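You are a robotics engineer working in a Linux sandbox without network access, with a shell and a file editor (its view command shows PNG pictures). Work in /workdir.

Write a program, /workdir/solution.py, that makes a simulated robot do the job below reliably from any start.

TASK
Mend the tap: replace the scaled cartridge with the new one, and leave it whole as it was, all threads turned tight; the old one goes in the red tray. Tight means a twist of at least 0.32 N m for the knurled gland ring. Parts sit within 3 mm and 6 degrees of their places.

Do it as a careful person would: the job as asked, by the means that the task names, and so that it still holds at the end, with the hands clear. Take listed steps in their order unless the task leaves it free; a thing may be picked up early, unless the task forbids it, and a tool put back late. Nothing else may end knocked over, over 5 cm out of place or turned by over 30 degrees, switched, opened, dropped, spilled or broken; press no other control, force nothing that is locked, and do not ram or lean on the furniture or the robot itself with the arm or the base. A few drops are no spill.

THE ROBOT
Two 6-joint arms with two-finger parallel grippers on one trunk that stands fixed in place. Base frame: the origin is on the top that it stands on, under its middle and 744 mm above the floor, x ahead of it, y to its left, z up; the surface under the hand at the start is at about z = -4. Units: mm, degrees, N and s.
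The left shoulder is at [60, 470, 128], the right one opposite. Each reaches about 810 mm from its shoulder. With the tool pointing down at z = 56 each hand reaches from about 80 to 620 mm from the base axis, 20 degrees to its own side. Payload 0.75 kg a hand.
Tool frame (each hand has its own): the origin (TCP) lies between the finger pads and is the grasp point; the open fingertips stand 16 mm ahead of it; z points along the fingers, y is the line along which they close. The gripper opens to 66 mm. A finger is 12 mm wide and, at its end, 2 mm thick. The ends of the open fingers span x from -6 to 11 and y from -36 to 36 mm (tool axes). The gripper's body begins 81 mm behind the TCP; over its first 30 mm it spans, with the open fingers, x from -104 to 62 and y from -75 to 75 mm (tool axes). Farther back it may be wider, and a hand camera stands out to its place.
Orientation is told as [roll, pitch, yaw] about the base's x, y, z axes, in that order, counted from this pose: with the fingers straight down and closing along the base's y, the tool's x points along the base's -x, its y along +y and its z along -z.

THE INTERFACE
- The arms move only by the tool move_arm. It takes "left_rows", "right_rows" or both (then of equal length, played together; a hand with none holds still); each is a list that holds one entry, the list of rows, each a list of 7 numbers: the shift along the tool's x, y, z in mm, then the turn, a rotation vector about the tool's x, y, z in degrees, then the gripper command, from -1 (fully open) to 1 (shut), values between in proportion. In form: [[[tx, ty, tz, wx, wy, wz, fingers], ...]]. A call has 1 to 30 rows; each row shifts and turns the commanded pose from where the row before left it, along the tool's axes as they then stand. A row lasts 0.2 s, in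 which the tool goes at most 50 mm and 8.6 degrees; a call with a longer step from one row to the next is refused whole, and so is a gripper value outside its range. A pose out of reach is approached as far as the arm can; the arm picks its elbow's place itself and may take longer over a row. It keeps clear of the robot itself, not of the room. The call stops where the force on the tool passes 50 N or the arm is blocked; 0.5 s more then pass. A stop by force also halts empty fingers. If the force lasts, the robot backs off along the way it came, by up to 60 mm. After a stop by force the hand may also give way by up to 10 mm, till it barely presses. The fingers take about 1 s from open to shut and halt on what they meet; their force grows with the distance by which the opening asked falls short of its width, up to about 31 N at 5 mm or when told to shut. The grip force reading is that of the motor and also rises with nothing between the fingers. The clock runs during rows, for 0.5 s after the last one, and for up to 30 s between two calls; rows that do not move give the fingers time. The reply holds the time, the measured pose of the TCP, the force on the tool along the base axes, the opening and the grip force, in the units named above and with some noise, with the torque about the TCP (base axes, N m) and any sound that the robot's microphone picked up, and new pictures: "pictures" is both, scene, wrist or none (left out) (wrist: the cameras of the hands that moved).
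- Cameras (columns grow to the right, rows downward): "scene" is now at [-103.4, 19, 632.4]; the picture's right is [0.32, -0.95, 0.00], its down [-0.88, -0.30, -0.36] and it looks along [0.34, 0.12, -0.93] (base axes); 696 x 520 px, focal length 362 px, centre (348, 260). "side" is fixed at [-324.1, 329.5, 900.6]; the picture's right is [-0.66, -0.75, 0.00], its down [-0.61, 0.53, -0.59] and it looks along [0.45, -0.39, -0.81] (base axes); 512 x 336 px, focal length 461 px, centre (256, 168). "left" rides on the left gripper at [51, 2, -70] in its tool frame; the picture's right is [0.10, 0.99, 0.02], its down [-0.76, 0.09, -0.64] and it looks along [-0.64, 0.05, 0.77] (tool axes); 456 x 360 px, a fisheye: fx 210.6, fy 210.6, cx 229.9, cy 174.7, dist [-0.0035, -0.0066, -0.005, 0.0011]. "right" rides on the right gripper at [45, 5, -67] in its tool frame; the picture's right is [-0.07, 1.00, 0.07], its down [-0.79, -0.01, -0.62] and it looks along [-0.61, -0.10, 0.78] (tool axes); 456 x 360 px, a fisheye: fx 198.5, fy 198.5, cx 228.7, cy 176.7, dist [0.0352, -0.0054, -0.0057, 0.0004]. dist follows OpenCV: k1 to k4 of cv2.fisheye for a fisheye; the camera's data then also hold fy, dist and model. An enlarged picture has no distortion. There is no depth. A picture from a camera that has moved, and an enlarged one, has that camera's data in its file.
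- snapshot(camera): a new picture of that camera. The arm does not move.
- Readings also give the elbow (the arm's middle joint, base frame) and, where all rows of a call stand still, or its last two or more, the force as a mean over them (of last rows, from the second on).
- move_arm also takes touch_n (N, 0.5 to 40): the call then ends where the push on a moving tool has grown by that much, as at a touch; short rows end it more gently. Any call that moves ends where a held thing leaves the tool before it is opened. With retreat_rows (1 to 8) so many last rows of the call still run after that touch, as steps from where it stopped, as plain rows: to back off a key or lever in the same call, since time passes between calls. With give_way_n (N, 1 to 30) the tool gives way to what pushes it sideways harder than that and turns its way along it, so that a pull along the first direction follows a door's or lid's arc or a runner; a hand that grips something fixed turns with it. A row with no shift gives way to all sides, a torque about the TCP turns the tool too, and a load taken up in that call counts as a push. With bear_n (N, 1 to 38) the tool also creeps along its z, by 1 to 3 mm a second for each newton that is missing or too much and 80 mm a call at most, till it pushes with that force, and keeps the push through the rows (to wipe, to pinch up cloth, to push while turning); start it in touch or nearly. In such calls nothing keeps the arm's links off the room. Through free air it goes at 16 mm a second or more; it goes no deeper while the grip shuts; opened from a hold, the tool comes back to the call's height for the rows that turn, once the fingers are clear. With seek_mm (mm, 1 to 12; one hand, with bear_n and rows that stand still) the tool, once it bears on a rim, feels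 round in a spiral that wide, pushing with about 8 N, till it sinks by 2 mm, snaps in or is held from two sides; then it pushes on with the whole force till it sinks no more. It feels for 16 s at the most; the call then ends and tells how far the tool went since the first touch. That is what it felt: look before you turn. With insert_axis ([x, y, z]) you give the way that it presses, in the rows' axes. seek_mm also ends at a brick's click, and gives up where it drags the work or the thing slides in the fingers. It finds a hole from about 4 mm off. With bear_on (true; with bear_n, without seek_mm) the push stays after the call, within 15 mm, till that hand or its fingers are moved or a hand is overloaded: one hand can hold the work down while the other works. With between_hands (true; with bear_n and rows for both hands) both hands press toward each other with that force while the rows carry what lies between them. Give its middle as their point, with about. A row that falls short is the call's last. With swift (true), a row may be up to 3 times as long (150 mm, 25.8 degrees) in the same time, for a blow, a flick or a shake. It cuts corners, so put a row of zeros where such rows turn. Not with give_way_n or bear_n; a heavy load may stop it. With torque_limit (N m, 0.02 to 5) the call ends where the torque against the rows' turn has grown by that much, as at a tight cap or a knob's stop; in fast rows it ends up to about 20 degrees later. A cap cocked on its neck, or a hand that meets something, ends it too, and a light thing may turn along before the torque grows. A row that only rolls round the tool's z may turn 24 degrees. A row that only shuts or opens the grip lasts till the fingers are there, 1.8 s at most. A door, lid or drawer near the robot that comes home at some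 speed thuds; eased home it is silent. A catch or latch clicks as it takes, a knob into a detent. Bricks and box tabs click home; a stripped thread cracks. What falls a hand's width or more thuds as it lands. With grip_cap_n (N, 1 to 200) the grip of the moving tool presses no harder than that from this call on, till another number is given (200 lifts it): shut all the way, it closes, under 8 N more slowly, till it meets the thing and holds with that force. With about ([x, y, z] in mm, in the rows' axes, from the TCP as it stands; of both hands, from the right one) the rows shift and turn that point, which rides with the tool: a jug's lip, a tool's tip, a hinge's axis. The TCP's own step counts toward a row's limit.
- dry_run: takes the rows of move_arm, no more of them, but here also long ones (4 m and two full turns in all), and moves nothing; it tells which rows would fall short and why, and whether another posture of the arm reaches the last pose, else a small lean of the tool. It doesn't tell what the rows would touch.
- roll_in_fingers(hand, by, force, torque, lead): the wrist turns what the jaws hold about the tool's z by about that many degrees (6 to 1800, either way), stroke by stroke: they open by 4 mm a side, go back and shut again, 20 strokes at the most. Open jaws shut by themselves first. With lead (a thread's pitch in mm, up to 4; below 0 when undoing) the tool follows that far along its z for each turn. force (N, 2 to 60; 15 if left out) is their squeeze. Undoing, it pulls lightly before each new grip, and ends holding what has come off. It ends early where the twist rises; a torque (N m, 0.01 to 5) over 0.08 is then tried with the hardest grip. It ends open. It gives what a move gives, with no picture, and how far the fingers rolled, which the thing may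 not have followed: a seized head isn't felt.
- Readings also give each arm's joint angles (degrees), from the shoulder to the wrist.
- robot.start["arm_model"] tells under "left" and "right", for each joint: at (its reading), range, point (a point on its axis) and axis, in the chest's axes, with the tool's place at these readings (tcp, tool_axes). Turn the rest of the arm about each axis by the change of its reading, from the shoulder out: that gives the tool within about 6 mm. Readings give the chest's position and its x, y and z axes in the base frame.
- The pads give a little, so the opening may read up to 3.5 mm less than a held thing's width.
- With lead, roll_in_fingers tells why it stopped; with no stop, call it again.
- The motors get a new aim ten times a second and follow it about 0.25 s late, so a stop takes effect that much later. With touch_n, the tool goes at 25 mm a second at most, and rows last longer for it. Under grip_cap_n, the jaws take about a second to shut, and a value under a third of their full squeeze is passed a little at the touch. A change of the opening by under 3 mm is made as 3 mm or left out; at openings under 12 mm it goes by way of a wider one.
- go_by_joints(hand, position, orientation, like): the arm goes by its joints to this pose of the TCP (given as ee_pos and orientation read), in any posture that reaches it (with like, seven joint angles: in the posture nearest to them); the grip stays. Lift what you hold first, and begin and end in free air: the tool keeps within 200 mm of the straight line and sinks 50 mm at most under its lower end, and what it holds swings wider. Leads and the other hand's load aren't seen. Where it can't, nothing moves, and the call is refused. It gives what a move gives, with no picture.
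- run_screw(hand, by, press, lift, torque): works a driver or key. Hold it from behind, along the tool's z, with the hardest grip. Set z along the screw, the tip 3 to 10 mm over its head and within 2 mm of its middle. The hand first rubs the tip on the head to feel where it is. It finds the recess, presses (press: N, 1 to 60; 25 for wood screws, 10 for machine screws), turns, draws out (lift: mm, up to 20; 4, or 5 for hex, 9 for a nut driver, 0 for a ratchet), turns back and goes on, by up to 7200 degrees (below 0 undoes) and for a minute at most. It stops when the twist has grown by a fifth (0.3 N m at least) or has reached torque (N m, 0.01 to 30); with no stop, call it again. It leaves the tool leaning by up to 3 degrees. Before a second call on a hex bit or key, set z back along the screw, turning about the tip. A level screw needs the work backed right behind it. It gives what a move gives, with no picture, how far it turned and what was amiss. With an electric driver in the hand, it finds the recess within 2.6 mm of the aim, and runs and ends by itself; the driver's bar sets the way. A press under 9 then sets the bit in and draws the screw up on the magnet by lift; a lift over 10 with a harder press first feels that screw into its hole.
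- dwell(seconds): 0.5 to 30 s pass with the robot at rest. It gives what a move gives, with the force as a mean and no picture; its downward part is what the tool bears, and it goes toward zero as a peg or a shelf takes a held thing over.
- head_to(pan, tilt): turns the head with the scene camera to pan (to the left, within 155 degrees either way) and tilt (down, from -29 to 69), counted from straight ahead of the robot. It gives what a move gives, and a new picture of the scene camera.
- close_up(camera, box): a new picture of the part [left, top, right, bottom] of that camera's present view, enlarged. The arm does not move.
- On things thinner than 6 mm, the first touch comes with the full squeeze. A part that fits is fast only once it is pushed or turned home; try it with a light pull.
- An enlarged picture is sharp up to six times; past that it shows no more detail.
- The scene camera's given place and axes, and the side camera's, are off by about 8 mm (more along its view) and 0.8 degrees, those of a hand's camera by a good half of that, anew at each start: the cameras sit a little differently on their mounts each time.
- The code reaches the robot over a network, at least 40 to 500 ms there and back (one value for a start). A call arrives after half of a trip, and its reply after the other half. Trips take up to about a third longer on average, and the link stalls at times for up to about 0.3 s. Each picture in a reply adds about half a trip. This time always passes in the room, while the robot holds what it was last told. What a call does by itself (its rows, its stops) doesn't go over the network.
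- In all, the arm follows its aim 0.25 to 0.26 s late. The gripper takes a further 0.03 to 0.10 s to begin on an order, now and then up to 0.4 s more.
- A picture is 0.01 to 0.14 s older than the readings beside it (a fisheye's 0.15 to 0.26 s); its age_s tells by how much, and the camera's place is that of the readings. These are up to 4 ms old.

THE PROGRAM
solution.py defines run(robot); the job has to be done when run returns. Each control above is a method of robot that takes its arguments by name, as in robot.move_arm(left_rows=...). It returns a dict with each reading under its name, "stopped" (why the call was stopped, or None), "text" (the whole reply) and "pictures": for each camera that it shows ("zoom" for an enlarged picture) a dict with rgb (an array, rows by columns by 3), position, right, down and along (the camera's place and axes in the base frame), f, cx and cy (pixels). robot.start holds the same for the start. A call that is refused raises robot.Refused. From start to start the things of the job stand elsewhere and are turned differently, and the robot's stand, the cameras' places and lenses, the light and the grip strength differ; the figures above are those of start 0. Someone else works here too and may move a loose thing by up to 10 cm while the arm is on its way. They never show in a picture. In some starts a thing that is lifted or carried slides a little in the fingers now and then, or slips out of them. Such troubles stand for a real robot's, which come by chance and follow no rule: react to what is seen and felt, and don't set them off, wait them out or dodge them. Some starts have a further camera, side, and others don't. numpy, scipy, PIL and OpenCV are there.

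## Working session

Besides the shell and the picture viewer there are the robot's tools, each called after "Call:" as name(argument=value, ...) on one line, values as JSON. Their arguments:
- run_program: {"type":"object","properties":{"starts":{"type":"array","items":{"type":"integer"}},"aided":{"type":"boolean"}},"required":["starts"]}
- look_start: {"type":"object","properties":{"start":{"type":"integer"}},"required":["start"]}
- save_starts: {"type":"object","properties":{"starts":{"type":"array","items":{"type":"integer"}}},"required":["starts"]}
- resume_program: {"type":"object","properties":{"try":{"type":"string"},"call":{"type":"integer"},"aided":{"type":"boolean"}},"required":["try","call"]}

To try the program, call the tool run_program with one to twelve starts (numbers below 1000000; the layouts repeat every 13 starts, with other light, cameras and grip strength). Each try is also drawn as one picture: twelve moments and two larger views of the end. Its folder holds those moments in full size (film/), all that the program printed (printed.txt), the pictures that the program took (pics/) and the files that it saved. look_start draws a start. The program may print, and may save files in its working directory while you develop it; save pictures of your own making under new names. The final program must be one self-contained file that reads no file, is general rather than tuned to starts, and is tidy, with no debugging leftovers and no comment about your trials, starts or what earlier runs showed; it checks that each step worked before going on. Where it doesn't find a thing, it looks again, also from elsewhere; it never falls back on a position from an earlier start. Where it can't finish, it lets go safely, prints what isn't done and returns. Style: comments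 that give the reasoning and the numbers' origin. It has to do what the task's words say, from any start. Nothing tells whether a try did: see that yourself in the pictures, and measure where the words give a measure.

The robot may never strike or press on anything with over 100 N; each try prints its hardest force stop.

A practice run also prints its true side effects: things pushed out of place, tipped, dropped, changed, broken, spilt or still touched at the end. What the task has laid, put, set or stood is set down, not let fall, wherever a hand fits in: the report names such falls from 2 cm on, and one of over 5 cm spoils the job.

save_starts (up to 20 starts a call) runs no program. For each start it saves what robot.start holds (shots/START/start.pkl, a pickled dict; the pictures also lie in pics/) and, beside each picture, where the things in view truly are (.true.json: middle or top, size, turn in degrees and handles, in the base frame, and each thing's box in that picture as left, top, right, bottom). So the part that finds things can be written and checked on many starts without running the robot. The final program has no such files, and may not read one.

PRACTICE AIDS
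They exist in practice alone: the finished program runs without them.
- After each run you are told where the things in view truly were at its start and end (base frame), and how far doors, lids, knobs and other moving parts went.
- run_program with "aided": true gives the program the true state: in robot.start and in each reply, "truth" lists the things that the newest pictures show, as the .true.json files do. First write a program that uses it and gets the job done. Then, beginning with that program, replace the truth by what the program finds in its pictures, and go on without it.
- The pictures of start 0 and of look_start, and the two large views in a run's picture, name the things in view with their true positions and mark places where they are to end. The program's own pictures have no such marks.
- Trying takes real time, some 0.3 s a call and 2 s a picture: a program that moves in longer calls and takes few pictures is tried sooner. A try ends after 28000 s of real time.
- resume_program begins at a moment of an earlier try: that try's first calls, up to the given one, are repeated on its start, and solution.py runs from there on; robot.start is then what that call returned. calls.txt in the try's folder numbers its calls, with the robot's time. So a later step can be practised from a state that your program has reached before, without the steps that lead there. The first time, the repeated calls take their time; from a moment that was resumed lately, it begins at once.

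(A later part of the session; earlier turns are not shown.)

```bash
cd /workdir && cat src/50_survey.py src/60_hands.py
```

```text
# ---------------------------------------------------------------- the survey

class Survey:
    """Finds together where the tap is and how the arms and the cameras are off.

    The tap is screwed down, so each picture of its block gives a camera's true
    pose. Joint offsets and a camera's seat on its bracket explain these poses
    to about 0.3 mm and 0.1 degrees.
    """

    # How far each unknown may be off: the tap's x, y, z, yaw and scale (%); a
    # camera's shift and turn in its own axes; an arm's joint offsets.
    SPREADS = {"tap": [50, 50, 7, 30, 3], "scene": [7, 7, 15, 0.7, 0.7, 0.7],
               "left": [5, 5, 9, 0.4, 0.4, 0.4, 0.8, 0.8, 0.8, 3, 2, 2],
               "right": [5, 5, 9, 0.4, 0.4, 0.4, 0.8, 0.8, 0.8, 3, 2, 2]}

    def __init__(self, robot, arms):
        self.robot, self.arms = robot, arms
        self.first_guess = self.tap = pose(UP * -4.0)  # the table is at about -4
        self.scale, self.scene_seat = 1.0, np.eye(4)
        self.spreads = np.concatenate(list(self.SPREADS.values()))
        self.unknowns = np.zeros(len(self.spreads))
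        self.sightings = []
        self.head = robot.start["pictures"]["scene"]

    @property
    def table(self):
        return self.tap[2, 3]

    def on_tap(self, points):
        return carry(self.tap, np.asarray(points, float) * self.scale)

    def from_tap(self, frame):
        """A pose in the frame and at the scale of the tap's model."""
        out = inverse(self.tap) @ frame
        out[:3, 3] /= self.scale
        return out

    def adopt(self, unknowns):
        self.unknowns = unknowns
        tap, scene, left, right = np.split(unknowns, [5, 11, 23])
        self.tap = self.first_guess @ pose(tap[:3], turn(UP * tap[3]))
        self.scale = 1 + tap[4] / 100
        self.scene_seat = nudge(scene)
        for arm, own in ((self.arms["left"], left), (self.arms["right"], right)):
            arm.mount, arm.offsets = arm.told_mount @ nudge(own[:6]), own[6:]

    def camera(self, name, state=None):
        """A camera's true pose, now or in an earlier state of the head or the motors."""
        if name == "scene":
            return (told_frame(self.head) if state is None else state) @ self.scene_seat
        arm = self.arms[name]
        return arm.chain((arm.motors if state is None else state) + arm.offsets)[0] @ arm.mount

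    def misses(self, unknowns):
        self.adopt(unknowns)
        out = [unknowns / self.spreads]
        for name, state, seen, weight in self.sightings:
            expected = self.arms[name].mount if state is None else self.from_tap(self.camera(name, state))
            off = expected @ inverse(seen)
            out.append(weight @ np.r_[off[:3, 3], turn_vector(off)])
        return np.concatenate(out)

    def add(self, name, state, fit, doubt):
        """Takes in a fit of edges, if it is good; `doubt` is what the model leaves over."""
        seen, information, share = fit
        if share < 0.7:
            return False
        spread = np.linalg.inv(information) + np.diag(np.repeat(doubt, 3)) ** 2
        self.sightings.append((name, state, seen, np.linalg.cholesky(np.linalg.inv(spread)).T))
        self.adopt(least_squares(self.misses, self.unknowns, x_scale=self.spreads,
                                 loss="soft_l1", f_scale=3, max_nfev=20, ftol=1e-4).x)
        return True

    def overview(self, pan):
        self.head = self.robot.head_to(pan=pan, tilt=68)["pictures"]["scene"]
        return Picture(self.head, self.camera("scene"))

    def close_up(self, name, points):
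        """An enlarged picture that takes in these points."""
        frame = self.camera(name)
        seen = carry(inverse(frame), points)
        flat = np.clip(seen[:, :2] / np.maximum(seen[:, 2:], 1), -1.3, 1.3)
        window = np.array([flat.min(0), flat.max(0)])
        lens = self.head if name == "scene" else self.arms[name].lens
        box = window
        if name != "scene":
            # The robot shows what spans the box's corners once the fisheye's
            # bend (radius = angle, near enough) is taken out.
            box = np.arctan(window)
            for _ in range(12):
                corners = corners_of(*box.T)
                corners = unit(corners) * np.tan(np.minimum(length(corners), 1.3))[:, None]
                box = box + 0.25 * (window - [corners.min(0), corners.max(0)]).clip(-0.3, 0.3)
        size = np.array(lens["rgb"].shape[1::-1])
        box = box * lens["f"] + [lens["cx"], lens["cy"]]
        low = np.clip(box[0], 0, size - 24)
        high = np.clip(box[1], low + 24, size)
        data = self.robot.close_up(camera=name, box=[int(v) for v in (*low, *high)])["pictures"]["zoom"]
        return Picture(data, frame)

    def sight(self, name, with_knob=False, rough=False):
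        """Looks at the block and, if its edges fit, adds what that tells."""
        margin = 35 if rough else 10
        outline = [[x, y, z] for x in (BLOCK_X[0] - margin, BLOCK_X[1] + margin)
                   for y in (BLOCK_Y[0] - margin, BLOCK_Y[1] + margin) for z in (0, BLOCK_TOP)]
        picture = self.close_up(name, self.on_tap(np.vstack([outline, PILLAR]) if with_knob else outline))
        guess = self.from_tap(picture.frame)
        if rough:
            guess = aim_at_block(picture, guess)
        reaches = (30, 20, 12, 6, 3) if rough else (12, 6, 3)
        state = told_frame(self.head) if name == "scene" else self.arms[name].motors
        return self.add(name, state, sight_tap(picture, guess, with_knob, reaches, picture.black()), [0.25, 0.1])

    def find_tap(self):
        """Begins the survey with the head's camera, which turns aside for another look if need be."""
        self.sightings = []
        for pan in (0, -30, 30):
            for guess in tap_guesses(self.overview(pan), self.table):
                for yaw in (0, 10, -10):
                    self.first_guess = guess @ pose(axes=turn(UP * yaw))
                    self.adopt(np.zeros(len(self.spreads)))
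                    if self.sight("scene", with_knob=True, rough=True):
                        if pan:
                            self.overview(0)
                        return
        raise Trouble("the tap is nowhere to be seen")

    def sight_fingers(self, arm):
        picture = self.close_up(arm.side, carry(arm.tool, grid([-20, 25], [-42, 42], [0, 30])))
        fit = sight_fingers(picture, arm.mount, arm.width)
        return fit[2] > 0.9 and self.add(arm.side, None, fit, [0.2, 2])


# ---------------------------------------------------------------- seeing and handling parts

TRAVEL = 185.0  # the TCP's height over the table at which whatever it holds clears the tap
ROLLS = (0, 35, -35, 70, -70, 90, -90, 110, -110, 140, -140)  # of the wrist, in order of preference
LEANS = (0, 10, -10, 20, -20, 30)
# The undersides of the gripper's body and of its camera.
BODY = np.vstack([grid(np.linspace(-104, 62, 12), np.linspace(-75, 75, 11), [-81]),
                  grid([35, 57, 80], [-25, 0, 25], [-55])])
PLAY = 22.0  # by how much the fingers are wider than a part as they come down round it
GRASP = [0.9, 1.8, 1.3]  # how far the tool may be off as the fingers shut; they centre it along y
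# How far a fit may shift and turn a part that stands, one in the tap, and one between the fingers.
STANDING = [3, 3, 0.5, 0.2, 0.2, 0.01]
IN_TAP = [0.5, 0.5, 3, 0.5, 0.5, 0.01]
IN_HAND = [4, 1, 4, 1.5, 3, 0.01]


def grip_on(part, lean):
    """The part's pose in the tool's frame when it is taken as planned.

    The pads bear some 5 mm behind the tips, and their middle lies 2.5 mm off
    the wrist's axis. The ring has to be on that axis to be turned.
    """
    aside = 0 if "ring" in part.name else 2.5
    return pose([aside, 0, TIP - 5]) @ inverse(tool_down(UP * (part.hold + 5), 0, lean))


class Hands:
    """Both arms, of which one works at a time while the other rests."""

    def __init__(self, robot):
        self.arms = {side: Arm(robot, side) for side in ("left", "right")}
        self.survey = Survey(robot, self.arms)
        self.arm = self.arms["right"]
        self.held = self.grip = None  # the part in the working hand, and its pose there

    # Places

    def seat(self, part):
        return self.survey.tap[:3, 3] + UP * part.seat

    def height(self):
        """How far the held part is over its seat."""
        return (self.arm.tool @ self.grip)[2, 3] - self.seat(self.held)[2]

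    def at_tap(self, frame):
        return length(frame[:2, 3] - self.survey.tap[:2, 3]) < 20

    def on_block(self, place):
        x, y, _ = self.survey.from_tap(pose(place))[:3, 3]
        return BLOCK_X[0] < x < BLOCK_X[1] and BLOCK_Y[0] < y < BLOCK_Y[1]

    def nearest_arm(self, place):
        return min(self.arms.values(), key=lambda arm: length(place - arm.shoulder))

    def other_arm(self, arm):
        return self.arms["left" if arm.side == "right" else "right"]

    # Seeing

    def hand_in(self, picture, with_load=False):
        """The mask of the working hand's fingers in a picture of its own camera."""
        solids = finger_solids(self.arm.width)
        if with_load:
            solids += [carry(self.grip, solid) for solid in self.held.solids()]
        mask = picture.covered([carry(self.arm.tool, solid) for solid in solids])
        return cv2.dilate(mask, np.ones((13, 13), np.uint8))

    def fit(self, part, frame, shifts, spreads, camera=None):
        """Looks at a part that should be at `frame`, but for one of `shifts`.

        Gives its true pose and the share of its edges that fit: 0.55 to 0.95
        for the part, and up to 0.3 for other things.
        """
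        reach = part.radius + 4
        box = shifts.min(0) - [reach, reach, 4], shifts.max(0) + [reach, reach, part.height + 4]
        picture = self.survey.close_up(camera or self.arm.side, carry(frame, grid(*zip(*box))))
        hidden = self.hand_in(picture) * (camera != "scene")

        def edges(seen):
            points, tangents = part.edges(picture, seen, hidden)
            on_tap = carry(inverse(self.survey.tap) @ picture.frame @ inverse(seen), points) / self.survey.scale
            free = (length(on_tap[:, :2]) > RIM[0]) | (on_tap[:, 2] > RIM[1])
            return points[free], tangents[free]

        seen = inverse(frame) @ picture.frame
        seen = shift_onto(picture, picture.rgb, edges(seen), seen, shifts, 4)
        seen, _, share = fit_edges(picture, picture.rgb, edges, seen, spreads, (10, 7, 5))
        return picture.frame @ inverse(seen), share

    def see_standing(self, part, slack, camera=None):
        steps = np.linspace(-slack, slack, 31)
        frame, share = self.fit(part, part.frame, grid(steps, steps, [0]), STANDING, camera)
        if share < 0.45:
            raise Trouble(f"{part.name} is not where it was")
        part.frame = pose([*frame[:2, 3], part.frame[2, 3]], part.frame[:3, :3])

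    def see_in_tap(self, part):
        """How far a part is over its seat, or None if it is not made out there."""
        steps = np.arange(-1.5, 1.6, 0.5)
        frame, share = self.fit(part, pose(self.seat(part)), grid(steps, steps, np.arange(-1, 24)), IN_TAP)
        return max(frame[2, 3] - self.seat(part)[2], 0) if share > 0.5 else None

    def still_held(self):
        """The pads give, so that the opening reads about 1 mm less than the part's width."""
        return abs(self.arm.width + 1 - self.held.width) < 3

    def see_held(self):
        """Finds how the held part sits in the fingers, since it may have slid."""
        if not self.still_held():
            raise Trouble(f"{self.held.name} has left the fingers")
        steps = np.arange(-7, 7.1, 0.5)
        frame, share = self.fit(self.held, self.arm.tool @ self.grip, grid(steps, [0], steps), IN_HAND)
        if share > 0.5:
            self.grip = inverse(self.arm.tool) @ frame

    def table_view(self, lookout=None):
        """A picture of the table: from the head with both arms out of the way, or from a hand."""
        if lookout is None:
            self.rest(self.arm)
            return self.survey.close_up("scene", grid([-120, 340], [-430, 430], [self.survey.table]))
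        self.use(lookout)
        side = np.sign(lookout.shoulder[1])
        lookout.swing(lookout.posture_for(tool_down([110, side * 130, 280], -side * 82, 20)))
        return self.survey.close_up(lookout.side, grid([-80, 300], [-side * 40, side * 400], [self.survey.table]))

    def find(self, part):
        """Whether a part stands on the table or the block. Looks first where it was left."""
        last = self.survey.tap if part.frame is None else part.frame
        block, middle_height = BLOCK_TOP * self.survey.scale, min(part.height, 30) - 3
        for lookout in (None, self.arm, self.other_arm(self.arm)):
            picture = self.table_view(lookout)
            places = [last[:3, 3]]
            _, _, stats, middles = cv2.connectedComponentsWithStats(part.patches(picture))
            for middle, area in zip(middles[1:], stats[1:, cv2.CC_STAT_AREA]):
                high, low = (picture.on_level(middle, self.survey.table + z + middle_height) for z in (block, 0))
                place = (high if self.on_block(high) else low) - UP * middle_height
                radius = np.sqrt(area / np.pi) * carry(inverse(picture.frame), place)[2] / picture.f
                if 0.25 < radius / part.radius < 1.8 and place[0] < 340:
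                    places.append(place)
            places = [place for place in places if not self.at_tap(pose(place))]
            for place in sorted(places, key=lambda place: length(place - last[:3, 3]))[:6]:
                part.frame = pose(place)
                with contextlib.suppress(Trouble):
                    self.see_standing(part, 12, lookout.side if lookout else "scene")
                    return True
        part.frame = None
        return False

    def free_spots(self, arms, reach):
        """Places on the bare table within `reach` of these arms' shoulders, the roomiest first."""
        picture = self.table_view()
        xs, ys = np.arange(-120, 320, 2), np.arange(-400, 400, 2)
        cells = grid(xs, ys, [self.survey.table])
        pixels = picture.pixels(cells).reshape(len(xs), len(ys), 2)
        # Soft shadows stay under this steepness; the edges of things pass it.
        steepness = ndimage.gaussian_gradient_magnitude(np.log(sample(picture.rgb, pixels).mean(2) + 0.05), 1)
        bare = (steepness < 0.035) & (sample(picture.grey().astype(np.uint8), pixels) > 0) & picture.shows(pixels)
        room = 2 * ndimage.distance_transform_edt(np.pad(bare, 1))[1:-1, 1:-1].ravel()
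        from_tap = length(cells - self.survey.tap[:3, 3])
        from_shoulders = np.array([length((cells - arm.shoulder)[:, :2]) for arm in arms])
        scores = np.minimum(room, 65) - 0.03 * from_tap
        scores[(room < 42) | (from_tap < 125) | (from_shoulders.min(0) < 190) | (from_shoulders.max(0) > reach)] = 0
        spots = []
        while scores.max() > 0 and len(spots) < 6:
            spots.append(cells[scores.argmax()])
            scores[length(cells - spots[-1]) < 30] = 0
        return spots

    def see_tray(self):
        """The middle of the red tray's floor, and whether something is in the tray."""
        self.rest(self.arm)
        for pan in (0, 40, -40):
            picture = self.survey.overview(pan)
            red = picture.coloured(RED)
            outlines, _ = cv2.findContours(red.astype(np.uint8), cv2.RETR_EXTERNAL, cv2.CHAIN_APPROX_SIMPLE)
            hulls = [cv2.convexHull(outline) for outline in outlines if cv2.contourArea(outline) > 1200]
            if hulls:
                break
        else:
            raise Trouble("the red tray is nowhere to be seen")
        tray = cv2.fillConvexPoly(np.zeros(red.shape, np.uint8), max(hulls, key=cv2.contourArea), 1)
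        # Its walls are 30 mm high and its floor 4 mm thick; a cartridge covers 200 pixels or more.
        middle = picture.on_level(np.argwhere(tray)[:, ::-1], self.survey.table + 18).mean(0)
        filled = (ndimage.binary_erosion(tray, iterations=3) & (picture.saturation < 0.35)).sum() > 60
        if pan:
            self.survey.overview(0)
        return np.array([*middle[:2], self.survey.table + 4]), filled

    def check_ground(self, place, colour):
        """Makes sure that the ground under the held part is as it was when the hand set out."""
        disc = place + np.vstack([circle(radius, 0, np.arange(0, 360, 5)) for radius in (0, 12, 24, 36)])
        picture = self.survey.close_up(self.arm.side, place + circle(60, 0))
        pixels = picture.pixels(disc)
        free = picture.shows(pixels) & (sample(self.hand_in(picture, True), pixels) == 0)
        ground = picture.coloured(colour) if colour else picture.grey()
        if (free & (sample(ground.astype(np.uint8), pixels) == 0)).sum() > 0.12 * len(disc):
            raise Trouble(f"the place for {self.held.name} has changed")

    # Moving

    def use(self, arm):
        if arm is not self.arm:
            self.rest(self.arm)
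        self.arm = arm

    def rise(self):
        way = self.survey.table + TRAVEL - self.arm.tool[2, 3]
        if way > 12:
            self.arm.line(raised(self.arm.tool, way), 12)

    def rest(self, arm):
        """Parks an arm high and ahead of its shoulder, where it hides nothing."""
        side = np.sign(arm.shoulder[1])
        goal = tool_down([276, side * 391, 330], -side * 20)
        if length(goal[:3, 3] - arm.tool[:3, 3]) > 30:
            self.rise()
            arm.swing(arm.posture_for(goal))

    def clears_tap(self, tool, opening):
        """Whether the hand keeps 5 mm or more off the pillar and the spout."""
        points = [(BODY, 38, 142)]
        if not self.at_tap(tool):
            fingers = [np.linspace(*ends, 20) for solid in finger_solids(opening)
                       for ends in itertools.combinations(solid, 2)]
            points.append((np.vstack(fingers), 29, 132))
        for part, radius, top in points:
            x, y, z = carry(inverse(self.survey.tap) @ tool, part).T / self.survey.scale
            if (((np.hypot(x, y) < radius) & (z < top)) | ((abs(x - 50) < 54) & (abs(y) < 16) & (z < 93))).any():
                return False
        return True

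    def way_over(self, arm, part, places, grips, rolls=ROLLS):
        """The first place and grip with which an arm can have a part upright, or None.

        Gives the part's frame, the grip and the posture at travelling height.
        """
        for place, grip, roll in itertools.product(places, grips, rolls):
            frame = pose(place, turn(UP * (bearing(place - arm.shoulder) - roll)))
            tool = frame @ inverse(grip)
            if self.clears_tap(tool, min(part.width + PLAY, OPENING)):
                way = self.survey.table + TRAVEL - tool[2, 3]
                postures = [arm.posture_for(raised(tool, way * share)) for share in (1, 0.5, -0.05)]
                if all(p is not None for p in postures) and arm.can_run(arm.route(postures[0]) + postures[1:]):
                    return frame, grip, postures[0]
        return None

    def can_take(self, arm, part, place, leans):
        return self.way_over(arm, part, [place], [grip_on(part, lean) for lean in leans]) is not None

    def go_over(self, part, places, grips, rolls=ROLLS):
        way = self.way_over(self.arm, part, places, grips, rolls)
        if way is None:
            raise Trouble(f"the {self.arm.side} hand finds no way for {part.name}")
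        frame, grip, posture = way
        self.arm.swing(posture)
        return frame, grip

    # Handling

    def close_on(self, part, grip):
        self.arm.fingers(0)
        off = carry(inverse(self.arm.tool @ grip), part.frame[:3, 3])
        self.held, self.grip = part, grip @ pose(off * [1, 0, 1])
        if not self.still_held():
            raise Trouble(f"the fingers missed {part.name}")

    def let_go(self, gap=14):
        """Takes the strain off the arm, lest it spring, and opens the fingers."""
        part, self.held = self.held, None
        self.arm.line(self.arm.tool, load=0)
        self.arm.fingers(part.width + gap)

    def grasp_in_tap(self, part, leans=LEANS, rolls=ROLLS):
        """Takes hold of a part in the tap; gives the tool's pose for the part at its seat."""
        self.use(self.nearest_arm(self.seat(part)))
        self.arm.fingers(OPENING)
        frame, grip = self.go_over(part, [self.seat(part)], [grip_on(part, lean) for lean in leans], rolls)
        self.survey.sight(self.arm.side)
        frame[:3, 3] = self.seat(part)
        part.frame = raised(frame, self.see_in_tap(part) or 0)
        self.arm.come_down(part.frame @ inverse(grip), GRASP)
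        self.close_on(part, grip)
        return frame @ inverse(self.grip)

    def lift_off(self, seated, height):
        """Draws the held part straight up till it is `height` over its seat, and then clear."""
        if self.height() < height and self.arm.push(raised(seated, height), 30, 2.5) > 3:
            raise Trouble(f"{self.held.name} does not come off")
        self.rise()
        self.see_held()

    def pick_up(self, part, leans):
        """Takes a part that stands at its frame, looking at it anew on the way down."""
        arm = self.arm
        arm.fingers(OPENING)
        part.frame, grip = self.go_over(part, [part.frame[:3, 3]], [grip_on(part, lean) for lean in leans])
        arm.line(raised(part.frame @ inverse(grip), 80 - part.hold), 20)
        self.see_standing(part, 12)
        arm.fingers(part.width + PLAY)
        arm.line(raised(part.frame @ inverse(grip), part.height + 8 - part.hold), 10)
        self.see_standing(part, 5)
        arm.come_down(part.frame @ inverse(grip), GRASP)
        self.see_standing(part, 4)
        self.close_on(part, grip)
        arm.line(raised(arm.tool, 12), 4)
        self.see_held()
        self.rise()

    def set_down(self, places, colour=None):
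        """Stands the held part at the first of these places that the hand can get to."""
        part = self.held
        frame, _ = self.go_over(part, places, [self.grip])
        if not self.on_block(frame[:3, 3]):
            self.check_ground(frame[:3, 3], colour)
        self.arm.line(raised(frame @ inverse(self.grip), 20), 15)
        self.see_held()
        goal = frame @ inverse(self.grip)
        self.arm.line(raised(goal, 5), 5)
        if self.arm.push(raised(goal, -9), 5) < 0.5:
            raise Trouble(f"there is nothing under {part.name}")
        part.frame = frame
        self.let_go()
        self.rise()

    def fetch(self, part, arm, leans=LEANS):
        """Gets a standing or held part into that hand; the other one passes it on if need be."""
        if not self.held:
            self.use(arm if self.can_take(arm, part, part.frame[:3, 3], leans) else self.other_arm(arm))
            self.pick_up(part, leans)
        if self.arm is not arm:
            # Both reach little more than the middle line, where the block usually is.
            spots = self.survey.on_tap([[x, -35, BLOCK_TOP] for x in (100, 90, 80, 70, 60)])
            spots = [spot for spot in sorted(spots, key=lambda spot: abs(spot[1])) if abs(spot[1]) < 60]
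            self.set_down(spots or [spot for spot in self.free_spots(self.arms.values(), 515)
                                    if self.can_take(arm, part, spot, leans[:1])])
            self.use(arm)
            self.pick_up(part, leans)

    def offer(self, height, rolls=ROLLS):
        """Brings the held part onto the tap's axis, `height` over its seat; gives the tool's pose at the seat."""
        frame, _ = self.go_over(self.held, [self.seat(self.held)], [self.grip], rolls)
        self.survey.sight(self.arm.side)
        self.see_held()
        frame[:3, 3] = self.seat(self.held)
        self.held.frame, over = frame, raised(frame, height * self.survey.scale)
        self.arm.line(raised(over @ inverse(self.grip), 7), 8)
        self.see_held()
        self.arm.settle(over @ inverse(self.grip), [0.6, 0.6, 2])
        return frame @ inverse(self.grip)
```

```bash
cd /workdir && cat src/70_job.py dev.py build.sh ed.py show.sh zf.sh
```

```text
# ---------------------------------------------------------------- the job

STROKE = 150.0  # the wrist rolls from this angle to its negative; its ends are at 175
THREAD = 7.5  # how far the ring rises till it is off its thread
TIGHT = 0.55  # N m as read: the 0.32 asked for, the wrist's friction of up to 0.1 and a margin
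TRIES = 5  # for each step


class Job(Hands):
    """The steps. Each can begin anew from whatever a failed try has left."""

    def look_round(self):
        survey = self.survey
        for arm in self.arms.values():
            self.rest(arm)
            arm.by_joints(arm.command, arm.motors)
        survey.find_tap()
        near = self.nearest_arm(survey.tap[:3, 3])
        # Views as distance short of the tap, height, roll and lean.
        for arm, views in ((self.other_arm(near), [(60, 220, 0, -20), (110, 200, 70, 0)]),
                           (near, [(0, 230, 60, 0), (0, 185, -70, 0), (0, 180, 60, 0)])):
            self.use(arm)
            heading = bearing(survey.tap[:3, 3] - arm.shoulder)
            tap_seen = fingers_seen = False
            for back, height, roll, lean in views:
                place = survey.on_tap(UP * height) - circle(back, 0, [heading])[0]
                posture = arm.posture_for(tool_down(place, heading - roll, lean))
                if posture is not None and arm.can_run(arm.route(posture)):
                    arm.swing(posture)
                    fingers_seen = fingers_seen or survey.sight_fingers(arm)
                    tap_seen |= survey.sight(arm.side, with_knob=True, rough=True)
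            if not (tap_seen and fingers_seen):
                raise Trouble(f"the {arm.side} hand's camera does not make out the tap and the fingers")
        self.knob, self.ring, self.old, self.new = parts_at(survey.scale)
        for part in (self.knob, self.ring, self.old):
            part.frame = pose(self.seat(part))

    def is_off(self, part):
        """Whether a part stands somewhere off the tap."""
        left_in_tap = part.frame is not None and self.at_tap(part.frame)
        return not left_in_tap and self.find(part)

    def take_off(self, part, release):
        spots = self.free_spots([self.nearest_arm(self.seat(part))], 400)
        if not self.held:
            if self.is_off(part):
                return
            release()
        self.set_down(spots)

    def pull_knob(self):
        self.take_off(self.knob, lambda: self.lift_off(self.grasp_in_tap(self.knob), 18))

    def undo_ring(self):
        self.take_off(self.ring, self.unscrew)

    def on_axis(self, height):
        """The tool as it is rolled, on the tap's axis, with the held part `height` over its seat."""
        tool = self.arm.tool
        return pose([*self.survey.tap[:2, 3], tool[2, 3] + height - self.height()], tool[:3, :3])

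    def regrip_ring(self, roll):
        self.see_held()
        self.ring.frame[:3, 3] = self.seat(self.ring) + UP * max(self.height(), 0)
        self.let_go()
        self.arm.roll_to(roll, 22)
        grip = grip_on(self.ring, 0)
        self.arm.settle(self.ring.frame @ inverse(grip), GRASP)
        self.close_on(self.ring, grip)

    def unscrew(self):
        """Turns the ring till a light pull lifts it; that takes about four turns."""
        self.grasp_in_tap(self.ring, [0], [STROKE])
        arm = self.arm
        for _ in range(10):
            arm.roll_to(STROKE - 20, 5)
            arm.roll_to(-STROKE, 20)
            if self.height() > THREAD / 2:
                tool = arm.tool
                if arm.push(raised(tool, 6), 8, 2) < 3:
                    return self.lift_off(self.on_axis(0), 27)
                arm.line(tool, load=0)
            self.regrip_ring(STROKE)
        raise Trouble("the gland ring does not come free")

    def draw_old(self):
        """Works the old cartridge up till its seal is free, 22 mm over its seat.

        The seal may hold as hard as the pads do, so a plain pull could slip
        off. Rocked, it walks out under a light pull; but the pads walk up its
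        neck too, and then go down for a new grip while the seal holds it.
        """
        seated = self.grasp_in_tap(self.old)
        arm, old, grip, lead = self.arm, self.old, self.grip, 6
        for _ in range(30):
            before = arm.tool[2, 3]
            arm.line(raised(seated, before - seated[2, 3] + lead), 2, load=0)
            if arm.tool[2, 3] < before + 2:
                arm.rock(old.frame[:3, 0] * 9)
            if arm.tool[2, 3] < before + 2:
                lead = min(lead + 2, 14)
            self.see_held()
            if self.height() > 22:
                return self.lift_off(seated, 34)
            if self.grip[2, 3] > grip[2, 3] + 2.5 and self.height() < 17:
                old.frame[2, 3] = self.seat(old)[2] + self.height()
                self.let_go(6)
                arm.settle(old.frame @ inverse(grip), GRASP)
                self.close_on(old, grip)
        raise Trouble("the old cartridge does not come loose")

    def bin_old(self):
        spot, filled = self.see_tray()
        if not filled:
            if not (self.held or self.is_off(self.old)):
                self.draw_old()
            self.fetch(self.old, self.nearest_arm(spot))
            self.set_down([spot], RED)
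            self.check_tray()

    def check_tray(self):
        if not self.see_tray()[1]:
            raise Trouble("the old cartridge is not in the tray")

    def bring(self, part, height, leans=LEANS, rolls=ROLLS):
        """Gets a part onto the tap's axis, held; gives the tool's pose for the part at its seat."""
        if not (self.held or self.is_off(part)):
            return self.grasp_in_tap(part, leans, rolls)
        self.fetch(part, self.nearest_arm(self.seat(part)), leans)
        return self.offer(height, rolls)

    def insert_new(self):
        """Pushes the new cartridge home, no harder than its seal needs.

        The pads may slide down its neck till the tips bear on the flange, 3.5 mm lower.
        """
        seated = self.bring(self.new, 34)
        if self.height() > 20 and self.arm.push(raised(seated, 20), 6) > 6:
            raise Trouble("the new cartridge does not enter the bore")
        for most in (10, 25, 45, 60, 60):
            self.arm.push(raised(seated, -4), most, 2.5)
            self.arm.line(self.arm.tool, load=0)
            self.see_held()
            if self.height() < 1.2:
                self.let_go()
                return self.rise()
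            self.arm.line(self.arm.tool, load=-most / 2)
            self.arm.rock(seated[:3, 0] * 5)
        raise Trouble("the new cartridge does not go home")

    def tighten(self):
        """Turns on in small steps; whether the twist then reaches its mark."""
        twists = [0.0]
        while len(twists) < 25 and twists[-1] < TIGHT:
            self.arm.send([self.arm.command @ pose(axes=turn(UP * 3))])
            twists.append(self.arm.torque[2])
        # Pads that slip short of the mark have still done enough if they keep up 0.44 N m.
        return twists[-1] >= TIGHT or np.median(twists[-9:]) > 0.44

    def screw_ring(self):
        self.bring(self.ring, 30, [0], [-STROKE])
        for _ in range(12):
            if self.height() > THREAD - 2:  # a light push helps the thread to catch
                self.arm.push(self.on_axis(2), 6)
            self.arm.roll_to(STROKE, 10, torque_limit=0.2)
            stiff = self.arm.stopped or self.arm.torque[2] > 0.25
            self.regrip_ring(-STROKE)
            if stiff and self.tighten():
                break
        else:
            raise Trouble("the gland ring does not come tight")
        self.see_held()
        height = self.height()
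        self.let_go()
        self.rise()
        if height > 2.5:
            self.unscrew()
            raise Trouble("the gland ring binds short of its seat")

    def push_knob(self):
        """Slides the knob onto the stem and presses on its top, since the pads would slip, till it snaps."""
        seated = self.bring(self.knob, 19)
        arm, knob = self.arm, self.knob
        arm.heard = ""
        arm.push(raised(seated, -1), 6)
        self.see_held()
        if self.height() > 7:
            raise Trouble("the knob does not go onto the stem")
        self.let_go()
        top = raised(knob.frame, knob.height - knob.hold) @ inverse(grip_on(knob, 0))
        arm.line(raised(top, 16), 8)
        arm.fingers(8)
        arm.settle(raised(top, 7), [2, 2, 3])
        for most in (8, 20, 35, 60):
            if "snap" not in arm.heard:
                arm.push(raised(top, -5), most, 2.5)
        self.rise()
        if "snap" not in arm.heard:
            raise Trouble("the knob does not snap home")

    def recover(self):
        """Gets the working hand up and clear. A part that is well into the tap is left there."""
        part = self.held
        if part and not self.still_held():
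            part.frame = None
            self.let_go()
        elif part and self.at_tap(self.arm.tool) and self.height() < 10:
            self.let_go()
        self.rise()

    def withdraw(self):
        if self.held:
            self.set_down(self.free_spots([self.arm], 400))
        self.rest(self.arm)


STEPS = [("find the tap", Job.look_round),
         ("take the knob off", Job.pull_knob),
         ("take the gland ring off", Job.undo_ring),
         ("put the old cartridge in the red tray", Job.bin_old),
         ("fit the new cartridge", Job.insert_new),
         ("screw the gland ring tight", Job.screw_ring),
         ("press the knob on", Job.push_knob),
         ("leave the old cartridge in the red tray", Job.check_tray)]


def succeeds(robot, job, step):
    for _ in range(TRIES):
        try:
            step(job)
            return True
        except (Trouble, robot.Refused) as trouble:
            print("Trouble:", trouble)
            with contextlib.suppress(Trouble, robot.Refused):
                job.recover()
    return False


def run(robot):
    job = Job(robot)
    undone = list(itertools.dropwhile(lambda step: succeeds(robot, job, step[1]), STEPS))
    if not succeeds(robot, job, Job.withdraw):
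        undone.append(("get the hands clear", None))
    print("Not done: " + "; ".join(name for name, _ in undone) if undone else "The tap is mended.")


# ---- DEV ONLY
import pickle, time, traceback, io, zlib, base64
LOG = []
OUT = []
SV = []
JOB = []
BASE = globals().get('BASE', 0)
np.set_printoptions(precision=2, suppress=True, linewidth=200)
def say(*a):
    OUT.append(f"[{len(LOG)-1}] " + " ".join(str(round(float(x), 2)) if isinstance(x, (float, np.floating)) else str(x) for x in a))
def truth():
    for e in LOG[::-1]:
        if e['r'].get('truth'):
            return {t['name']: t for t in e['r']['truth'][::-1]}
    return {}
def saytruth():
    if truth(): say('TRUTH', *[f"{n.split()[0]}:{t.get('centre') or t.get('top')} y{t['yaw']:.0f} t{t.get('tilt')}".replace('.0','') for n, t in truth().items() if n not in ('leaflet','red tray')])
class P(pickle.Pickler):
    def persistent_id(s, o):
        if isinstance(o, Spy): return 'robot'
        if isinstance(o, np.ndarray) and o.size > 50000: return ('a', o.shape)
        if isinstance(o, type) and globals().get(o.__name__) is o and o.__module__ == Spy.__module__: return ('c', o.__name__)
def freeze():
    b = io.BytesIO(); P(b).dump(JOB[0] if JOB else SV[0]); return zlib.compress(b.getvalue())
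def thaw(robot):
    class U(pickle.Unpickler):
        def persistent_load(s, p):
            return robot if p == 'robot' else np.zeros(p[1], np.uint8) if p[0] == 'a' else globals()[p[1]]
    o = U(io.BytesIO(zlib.decompress(base64.b64decode(STATE)))).load()
    if isinstance(o, Survey): SV.append(o)
    else: JOB.append(o); SV.append(o.survey)
    return o
def mark(name=''):
    if SV: LOG[-1]['state'] = freeze()
    if name: say('=====', name); LOG[-1]['step'] = name
class Spy:
    def __init__(s, robot):
        s._r = robot; s.start = robot.start; s.Refused = robot.Refused
        LOG.extend([dict(n='none', k={}, r={'pictures': {}})] * BASE)
        LOG.append(dict(n='start', k={}, r=robot.start))
    def __getattr__(s, n):
        def f(**k):
            try: r = getattr(s._r, n)(**k)
            except s.Refused as e:
                say('REFUSED', n, e); raise
            LOG.append(dict(n=n, k=k, r=r))
            return r
        return f
_note = Arm.note
def note(s, reply):
    _note(s, reply)
    T = s.tool; e = Rotation.from_matrix(T[:3, :3] @ FINGERS_DOWN).as_euler('xyz', degrees=True)
    ex = [l for l in reply['text'].split('\n') if not l.startswith(('left_', 'right_', 'chest', 'head', 'clock', 'left joints', 'right joints', 'stops so far'))]
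    say('   ', s.side[0], 't', reply['clock'], T[:3, 3].round(1), e.round(1), 'F', s.force, 'Tz', s.torque[2], 'w', s.width, s.squeeze, *ex)
Arm.note = note
_send = Arm.send
def send(s, *a, **k):
    o = _send(s, *a, **k)
    if not JOB: mark()
    return o
Arm.send = send
_pinit = Picture.__init__
def pinit(s, data, frame):
    _pinit(s, data, frame); s.index = len(LOG) - 1
    if LOG:
        LOG[-1]['frame'] = frame
        if SV: LOG[-1].update(tap=SV[0].tap, scale=SV[0].scale, tools={k: a.tool for k, a in SV[0].arms.items()}, widths={k: a.width for k, a in SV[0].arms.items()}, told={k: a.told_mount for k, a in SV[0].arms.items()})
Picture.__init__ = pinit
_sinit = Survey.__init__
def sinit(s, *a):
    _sinit(s, *a); SV.append(s)
Survey.__init__ = sinit
_fe = fit_edges
def fit_edges(picture, image, edges_from, frame, *a, **k):
    o = _fe(picture, image, edges_from, frame, *a, **k)
    d = o[0] @ inverse(frame); who = traceback.extract_stack()[-2].name
    at = [0, 0, 100] if who == 'sight_tap' else [0, 0, 0]
    if who.startswith('sight'): say('   fit', who, 'share', o[2], 'moved', carry(d, at) - at, turn_vector(d))
    LOG[picture.index].setdefault('draw', []).append((picture.pixels(edges_from(o[0])[0], o[0]), o[2]))
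    return o
_jf = Hands.fit
def jfit(s, part, frame, shifts, spreads, camera=None):
    o = _jf(s, part, frame, shifts, spreads, camera)
    d = inverse(frame) @ o[0]; key = {'the old cartridge': 'scaled', 'the new cartridge': 'new'}.get(part.name, part.name.split()[-1])
    t = [t for t in LOG[-1]['r'].get('truth') or [] if key in t['name']]
    say('   SEE', traceback.extract_stack()[-2].name[4:], key, 'share', o[1], 'moved', d[:3, 3], turn_vector(d)[:2], 'centre', carry(o[0], UP * part.height / 2).round(1), 'tilt %.1f' % np.degrees(np.arccos(o[0][2, 2])), *[(t['centre'], t['tilt']) for t in t])
    LOG[-1]['see'] = (part.name, frame, o[0], o[1], list(spreads), s.arm.side)
    return o
Hands.fit = jfit
_succeeds = succeeds
def succeeds(robot, job, step):
    names = [s.__name__ for _, s in STEPS] + ['withdraw']
    if names.index(step.__name__) < names.index(globals().get('STEP') or names[0]): return True
    def wrapped_step(job):
        mark(step.__name__)
        try: step(job)
        except Trouble as e:
            say('TROUBLE', e, [f.name for f in traceback.extract_tb(e.__traceback__)][1:5]); print(len(LOG) - 1, step.__name__, end=' '); raise
        finally: saytruth()
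    return _succeeds(robot, job, wrapped_step)
_jinit = Hands.__init__
def jinit(s, robot):
    if 'STATE' in globals():
        s.__dict__.update(thaw(robot).__dict__); JOB.clear()
    else: _jinit(s, robot)
    JOB.append(s)
Hands.__init__ = jinit
TRIES = globals().get('DEVTRIES', 3)
_run = run
def run(robot):
    t0 = time.process_time()
    try: _run(Spy(robot))
    except Exception:
        say(traceback.format_exc()); print(traceback.format_exc().strip().split('\n')[-1][-150:], [l for l in OUT if '=====' in l][-1:])
    finally:
        if SV: say('survey', SV[0].tap[:3, 3], SV[0].scale * 100, *np.split(SV[0].unknowns, [5, 11, 17, 23, 29])[1:])
        say('cpu', time.process_time() - t0)
        open('out.txt', 'w').write('\n'.join(OUT) + '\n'); pickle.dump(LOG, open('log.pkl', 'wb'))
#!/bin/bash
# build.sh -> final solution;  build.sh dev [x.py [RUN CALL]] -> with logging (an experiment's run, a resumed state)
cd /workdir
: > tmp/state.py
if [ -n "$3" ]; then python3 -c "
import pickle,base64
L=pickle.load(open('$3/log.pkl','rb'));print('BASE=${5:-$4}');print('STATE=',base64.b64encode(L[$4]['state']));print('STEP=',repr(L[$4].get('step')))" > tmp/state.py; fi
if [ -z "$1" ]; then cat src/*.py > solution.py; else cat src/*.py $2 tmp/state.py dev.py > solution.py; fi
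python3 -c "import ast;ast.parse(open('solution.py').read())"; cat src/*.py > core.py
def sub(f,a,b):
    f='/workdir/'+f; s=open(f).read(); assert s.count(a)==1,(f,s.count(a),a); open(f,'w').write(s.replace(a,b))
def cut(f,a,b,new):
    f='/workdir/'+f; s=open(f).read(); i=s.index(a); j=s.index(b,i); open(f,'w').write(s[:i]+new+s[j:])
H,J,A,S,P,T,PIC='src/60_hands.py','src/70_job.py','src/40_arm.py','src/50_survey.py','src/35_parts.py','src/30_tapfit.py','src/20_picture.py'
#!/bin/bash
# show.sh RUN FROM TO : compact log lines between two call numbers
awk -F'[][]' -v a=$2 -v b=$3 '$2>=a && $2<=b' runs/$1*/out.txt | tr -s ' ' | sed 's/\[ /[/g; s/ t [0-9.]* / /' | cut -c1-${4:-170}
#!/bin/bash
# zf.sh RUN FROM TO : height/force pairs
./show.sh $1 $2 $3 260 | awk '/\] [rl] \[/{gsub(/[][]/,""); printf "%s/%d ", $5, $12; if(NF>17){for(i=18;i<=NF&&i<30;i++)printf "%s ",$i}; next}/TRUTH|fit /{next}{printf "\n%s\n", substr($0,1,135)}'; echo
```

View /workdir/start0/pics/000_scene.png

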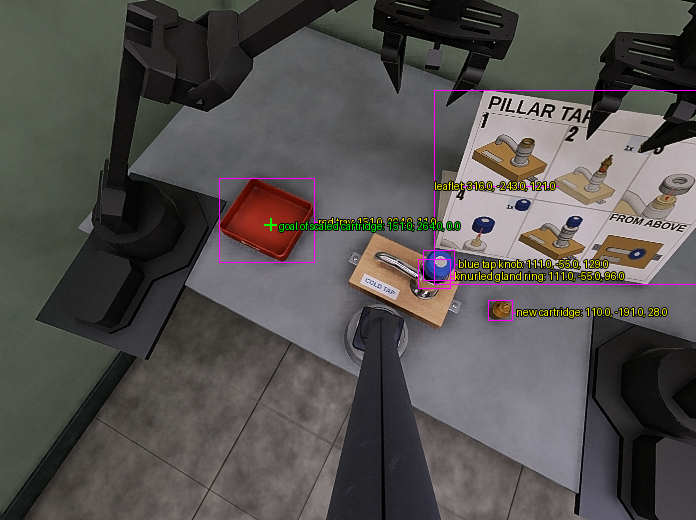

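```bash
cd /workdir && ls runs | tail -12; grep -n "=====\|TROUBLE" runs/031_start109/out.txt | cut -c1-200; grep -n "=====\|TROUBLE" runs/031_start113/out.txt | cut -c1-200; grep "=====\|TROUBLE" runs/031_start114/out.txt | cut -c1-200; df -h /workdir | tail -1
```

```text
030_start108
030_start109
030_start110
030_start112
030_start113
030_start114
030_start115
030_start116
031_start106
031_start109
031_start113
031_start114
3:[0] ===== look_round
24:[25] ===== pull_knob
64:[67] ===== undo_ring
140:[145] ===== bin_old
219:[229] ===== insert_new
300:[310] ===== insert_new
302:[311] TROUBLE stopped in row 1 (right hand): the force on the tool passed its limit at 59 N (the readings are from after the stop); the commanded pose is now the measured one ['insert_new', 'bring
305:[312] ===== insert_new
337:[343] ===== screw_ring
428:[436] ===== push_knob
502:[510] ===== push_knob
504:[511] TROUBLE stopped in row 1 (right hand): the force on the tool passed its limit at 50 N (the readings are from after the stop); the commanded pose is now the measured one ['push_knob', 'bring'
507:[512] ===== push_knob
553:[555] ===== withdraw
557:[555] ===== withdraw
561:[555] ===== withdraw
3:[0] ===== look_round
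24:[25] ===== pull_knob
66:[69] ===== undo_ring
147:[152] ===== bin_old
190:[198] ===== insert_new
270:[285] TROUBLE stopped in row 3 (left hand): the force on the tool passed its limit at 50 N (the readings are from after the stop); the commanded pose is now the measured one ['insert_new', 'push',
275:[288] ===== insert_new
352:[365] TROUBLE the new cartridge does not go home ['insert_new']
357:[368] ===== insert_new
367:[378] TROUBLE the fingers missed the new cartridge ['insert_new', 'bring', 'grasp_in_tap', 'close_on']
372:[381] ===== withdraw
[0] ===== look_round
[24] ===== pull_knob
[66] ===== undo_ring
[176] ===== bin_old
[257] ===== insert_new
[309] ===== screw_ring
[406] ===== push_knob
[471] ===== check_tray
[473] ===== withdraw
/dev/vda        252G  3.1G   79G   4% /
```

```bash
cd /workdir && ./zf.sh 031_start113 228 368; grep "TRUTH\|survey" runs/031_start113/out.txt | cut -c1-260
```

```text
156.5/5 
[229] SEE held new share 0.76 moved [0.71 -0.08 0.03] [-0.1 -0.82] centre [97. 116.7 135.7] tilt 1.2 ([93.0, 118.0, 134.0], 1)
148.3/4 147./0 146.9/4 143.2/3 143.5/2 142.4/2 140.8/5 140.3/3 138.3/7 138.3/2 138./7 136.4/5 136.4/2 136.4/9 136.1/17 135.2/18 135.2/13 135.1/-7 
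[248] SEE held new share 0.85 moved [-0.81 -0.48 0.43] [-0.64 0.56] centre [96.3 118.2 114.7] tilt 0.6 ([93.0, 119.0, 113.0], 1)
135.1/2 135./3 135./9 135.1/13 134.1/16 132.2/14 132./21 132.1/23 132./26 131.2/29 130.8/31 130.7/27 130.6/-5 
[262] SEE held new share 0.86 moved [-0.34 -0.04 0.2 ] [-0.12 0.21] centre [96.7 117.7 110.4] tilt 1.0 ([93.0, 118.0, 108.0], 1)
130.6/12 130.3/8 130.3/-3 130.3/9 130.3/11 130.2/19 130.2/19 129.6/29 129.5/26 129.3/28 128.2/30 128.2/27 128.2/28 126.9/30 125.2/33 123.8/28 121.1/34 120.9/23 120.6/29 118.5/34 118.3/32 116.3/30 115.9/0 stopped in row 3 (left hand): the force on the tool passed 
[285] TROUBLE stopped in row 3 (left hand): the force on the tool passed its limit at 50 N (the readings are from after the stop); the 
115.9/-18 118./-7 188.9/-9 
[288] ===== insert_new
190.1/-4 186.8/6 
[293] SEE in_tap new share 0.46 moved [-0.06 4.56 11.86] [-0.33 0.94] centre [96.4 122.6 106.4] tilt 1.0 ([93.0, 119.0, 93.0], 1)
125.5/7 118.1/7 115.4/2 115.3/5 115.3/15 115.3/14 115.3/18 115.3/19 115.1/-8 
[303] SEE held new share 0.67 moved [-0.04 -1.5 1.72] [-1.91 -0.85] centre [96.2 118.3 96.2] tilt 1.8 ([93.0, 119.0, 93.0], 1)
115.2/-6 115.2/3 115.1/9 115.1/12 115.2/17 115.2/15 115.2/25 115.1/29 115.1/25 115.1/25 115.1/35 115./-4 
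[316] SEE held new share 0.61 moved [-0.82 -0.43 0.36] [-0.26 0.68] centre [95.7 118.6 96.4] tilt 2.3 ([93.0, 119.0, 93.0], 0)
115./9 115.1/10 115.1/3 115./12 115.1/16 115.1/25 115./20 115./31 115./35 115./38 114.9/42 114.9/-13 
[329] SEE held new share 0.48 moved [-0.33 0.38 0.47] [0.48 -0.05] centre [95.5 118.9 96.7] tilt 1.7 ([93.0, 119.0, 93.0], 0)
114.9/13 114.8/20 114.8/15 114.8/13 114.8/19 114.8/23 114.8/22 114.8/28 114.8/29 114.8/32 114.8/33 114.9/26 114.9/30 114.8/34 114.8/41 114.6/-2 
[346] SEE held new share 0.54 moved [-0.29 0.52 0.28] [0.8 0.29] centre [95.3 118.7 96.3] tilt 1.9 ([93.0, 119.0, 93.0], 0)
114.7/23 114.6/28 114.7/-3 114.6/11 114.6/12 114.6/16 114.7/19 114.6/21 114.6/23 114.7/32 114.7/27 114.7/31 114.6/30 114.6/34 114.6/41 114.4/-7 
[363] SEE held new share 0.63 moved [0.45 0.22 0.46] [0.21 -0.57] centre [95.4 118.6 96.5] tilt 1.7 ([93.0, 119.0, 93.0], 0)
114.4/33 114.2/20 
[365] TROUBLE the new cartridge does not go home ['insert_new']
114.1/-1 114./-3 187./-10 
[368] ===== insert_new

[25] TRUTH blue:[93, 119, 122] y-105 t0 knurled:[93, 119, 92] y-154 t0 new:[63, -52, 26] y-111 t0
[69] TRUTH blue:[-16, 189, 7] y-124 t0 knurled:[93, 119, 92] y-154 t0 new:[63, -52, 26] y-111 t0
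[152] TRUTH blue:[-16, 189, 7] y-124 t0 knurled:[241, 194, 3] y137 t0 new:[63, -52, 26] y-111 t0
[198] TRUTH scaled:[243, 371, 30] y-48 t0 blue:[-16, 189, 7] y-124 t0 knurled:[241, 194, 3] y137 t0 new:[63, -52, 26] y-111 t0
[285] TRUTH scaled:[243, 371, 30] y-48 t0 blue:[-16, 189, 7] y-124 t0 knurled:[241, 194, 3] y137 t0 new:[93, 119, 93] y-140 t1
[365] TRUTH scaled:[243, 371, 30] y-48 t0 blue:[-16, 189, 7] y-124 t0 knurled:[241, 194, 3] y137 t0 new:[93, 119, 93] y-140 t0
[378] TRUTH scaled:[243, 371, 30] y-48 t0 blue:[-16, 189, 7] y-124 t0 knurled:[241, 194, 3] y137 t0 new:[93, 119, 93] y-140 t0
[382] TRUTH scaled:[243, 371, 30] y-48 t0 blue:[-16, 189, 7] y-124 t0 knurled:[241, 194, 3] y137 t0 new:[93, 119, 93] y-140 t0
[382] survey [ 95.99 117.88  -2.36] 97.84 [  4.68  -3.03 -14.75   0.5   -0.18   0.22] [ 1.61 -1.28  6.77 -0.54  0.24  0.09] [ 0.66 -1.11  0.16 -3.27 -1.56 -0.93] [ 0.14  3.72  7.39 -0.74 -0.34 -0.14] [ 0.02 -0.25  0.18 -1.39  0.05  2.69]
```

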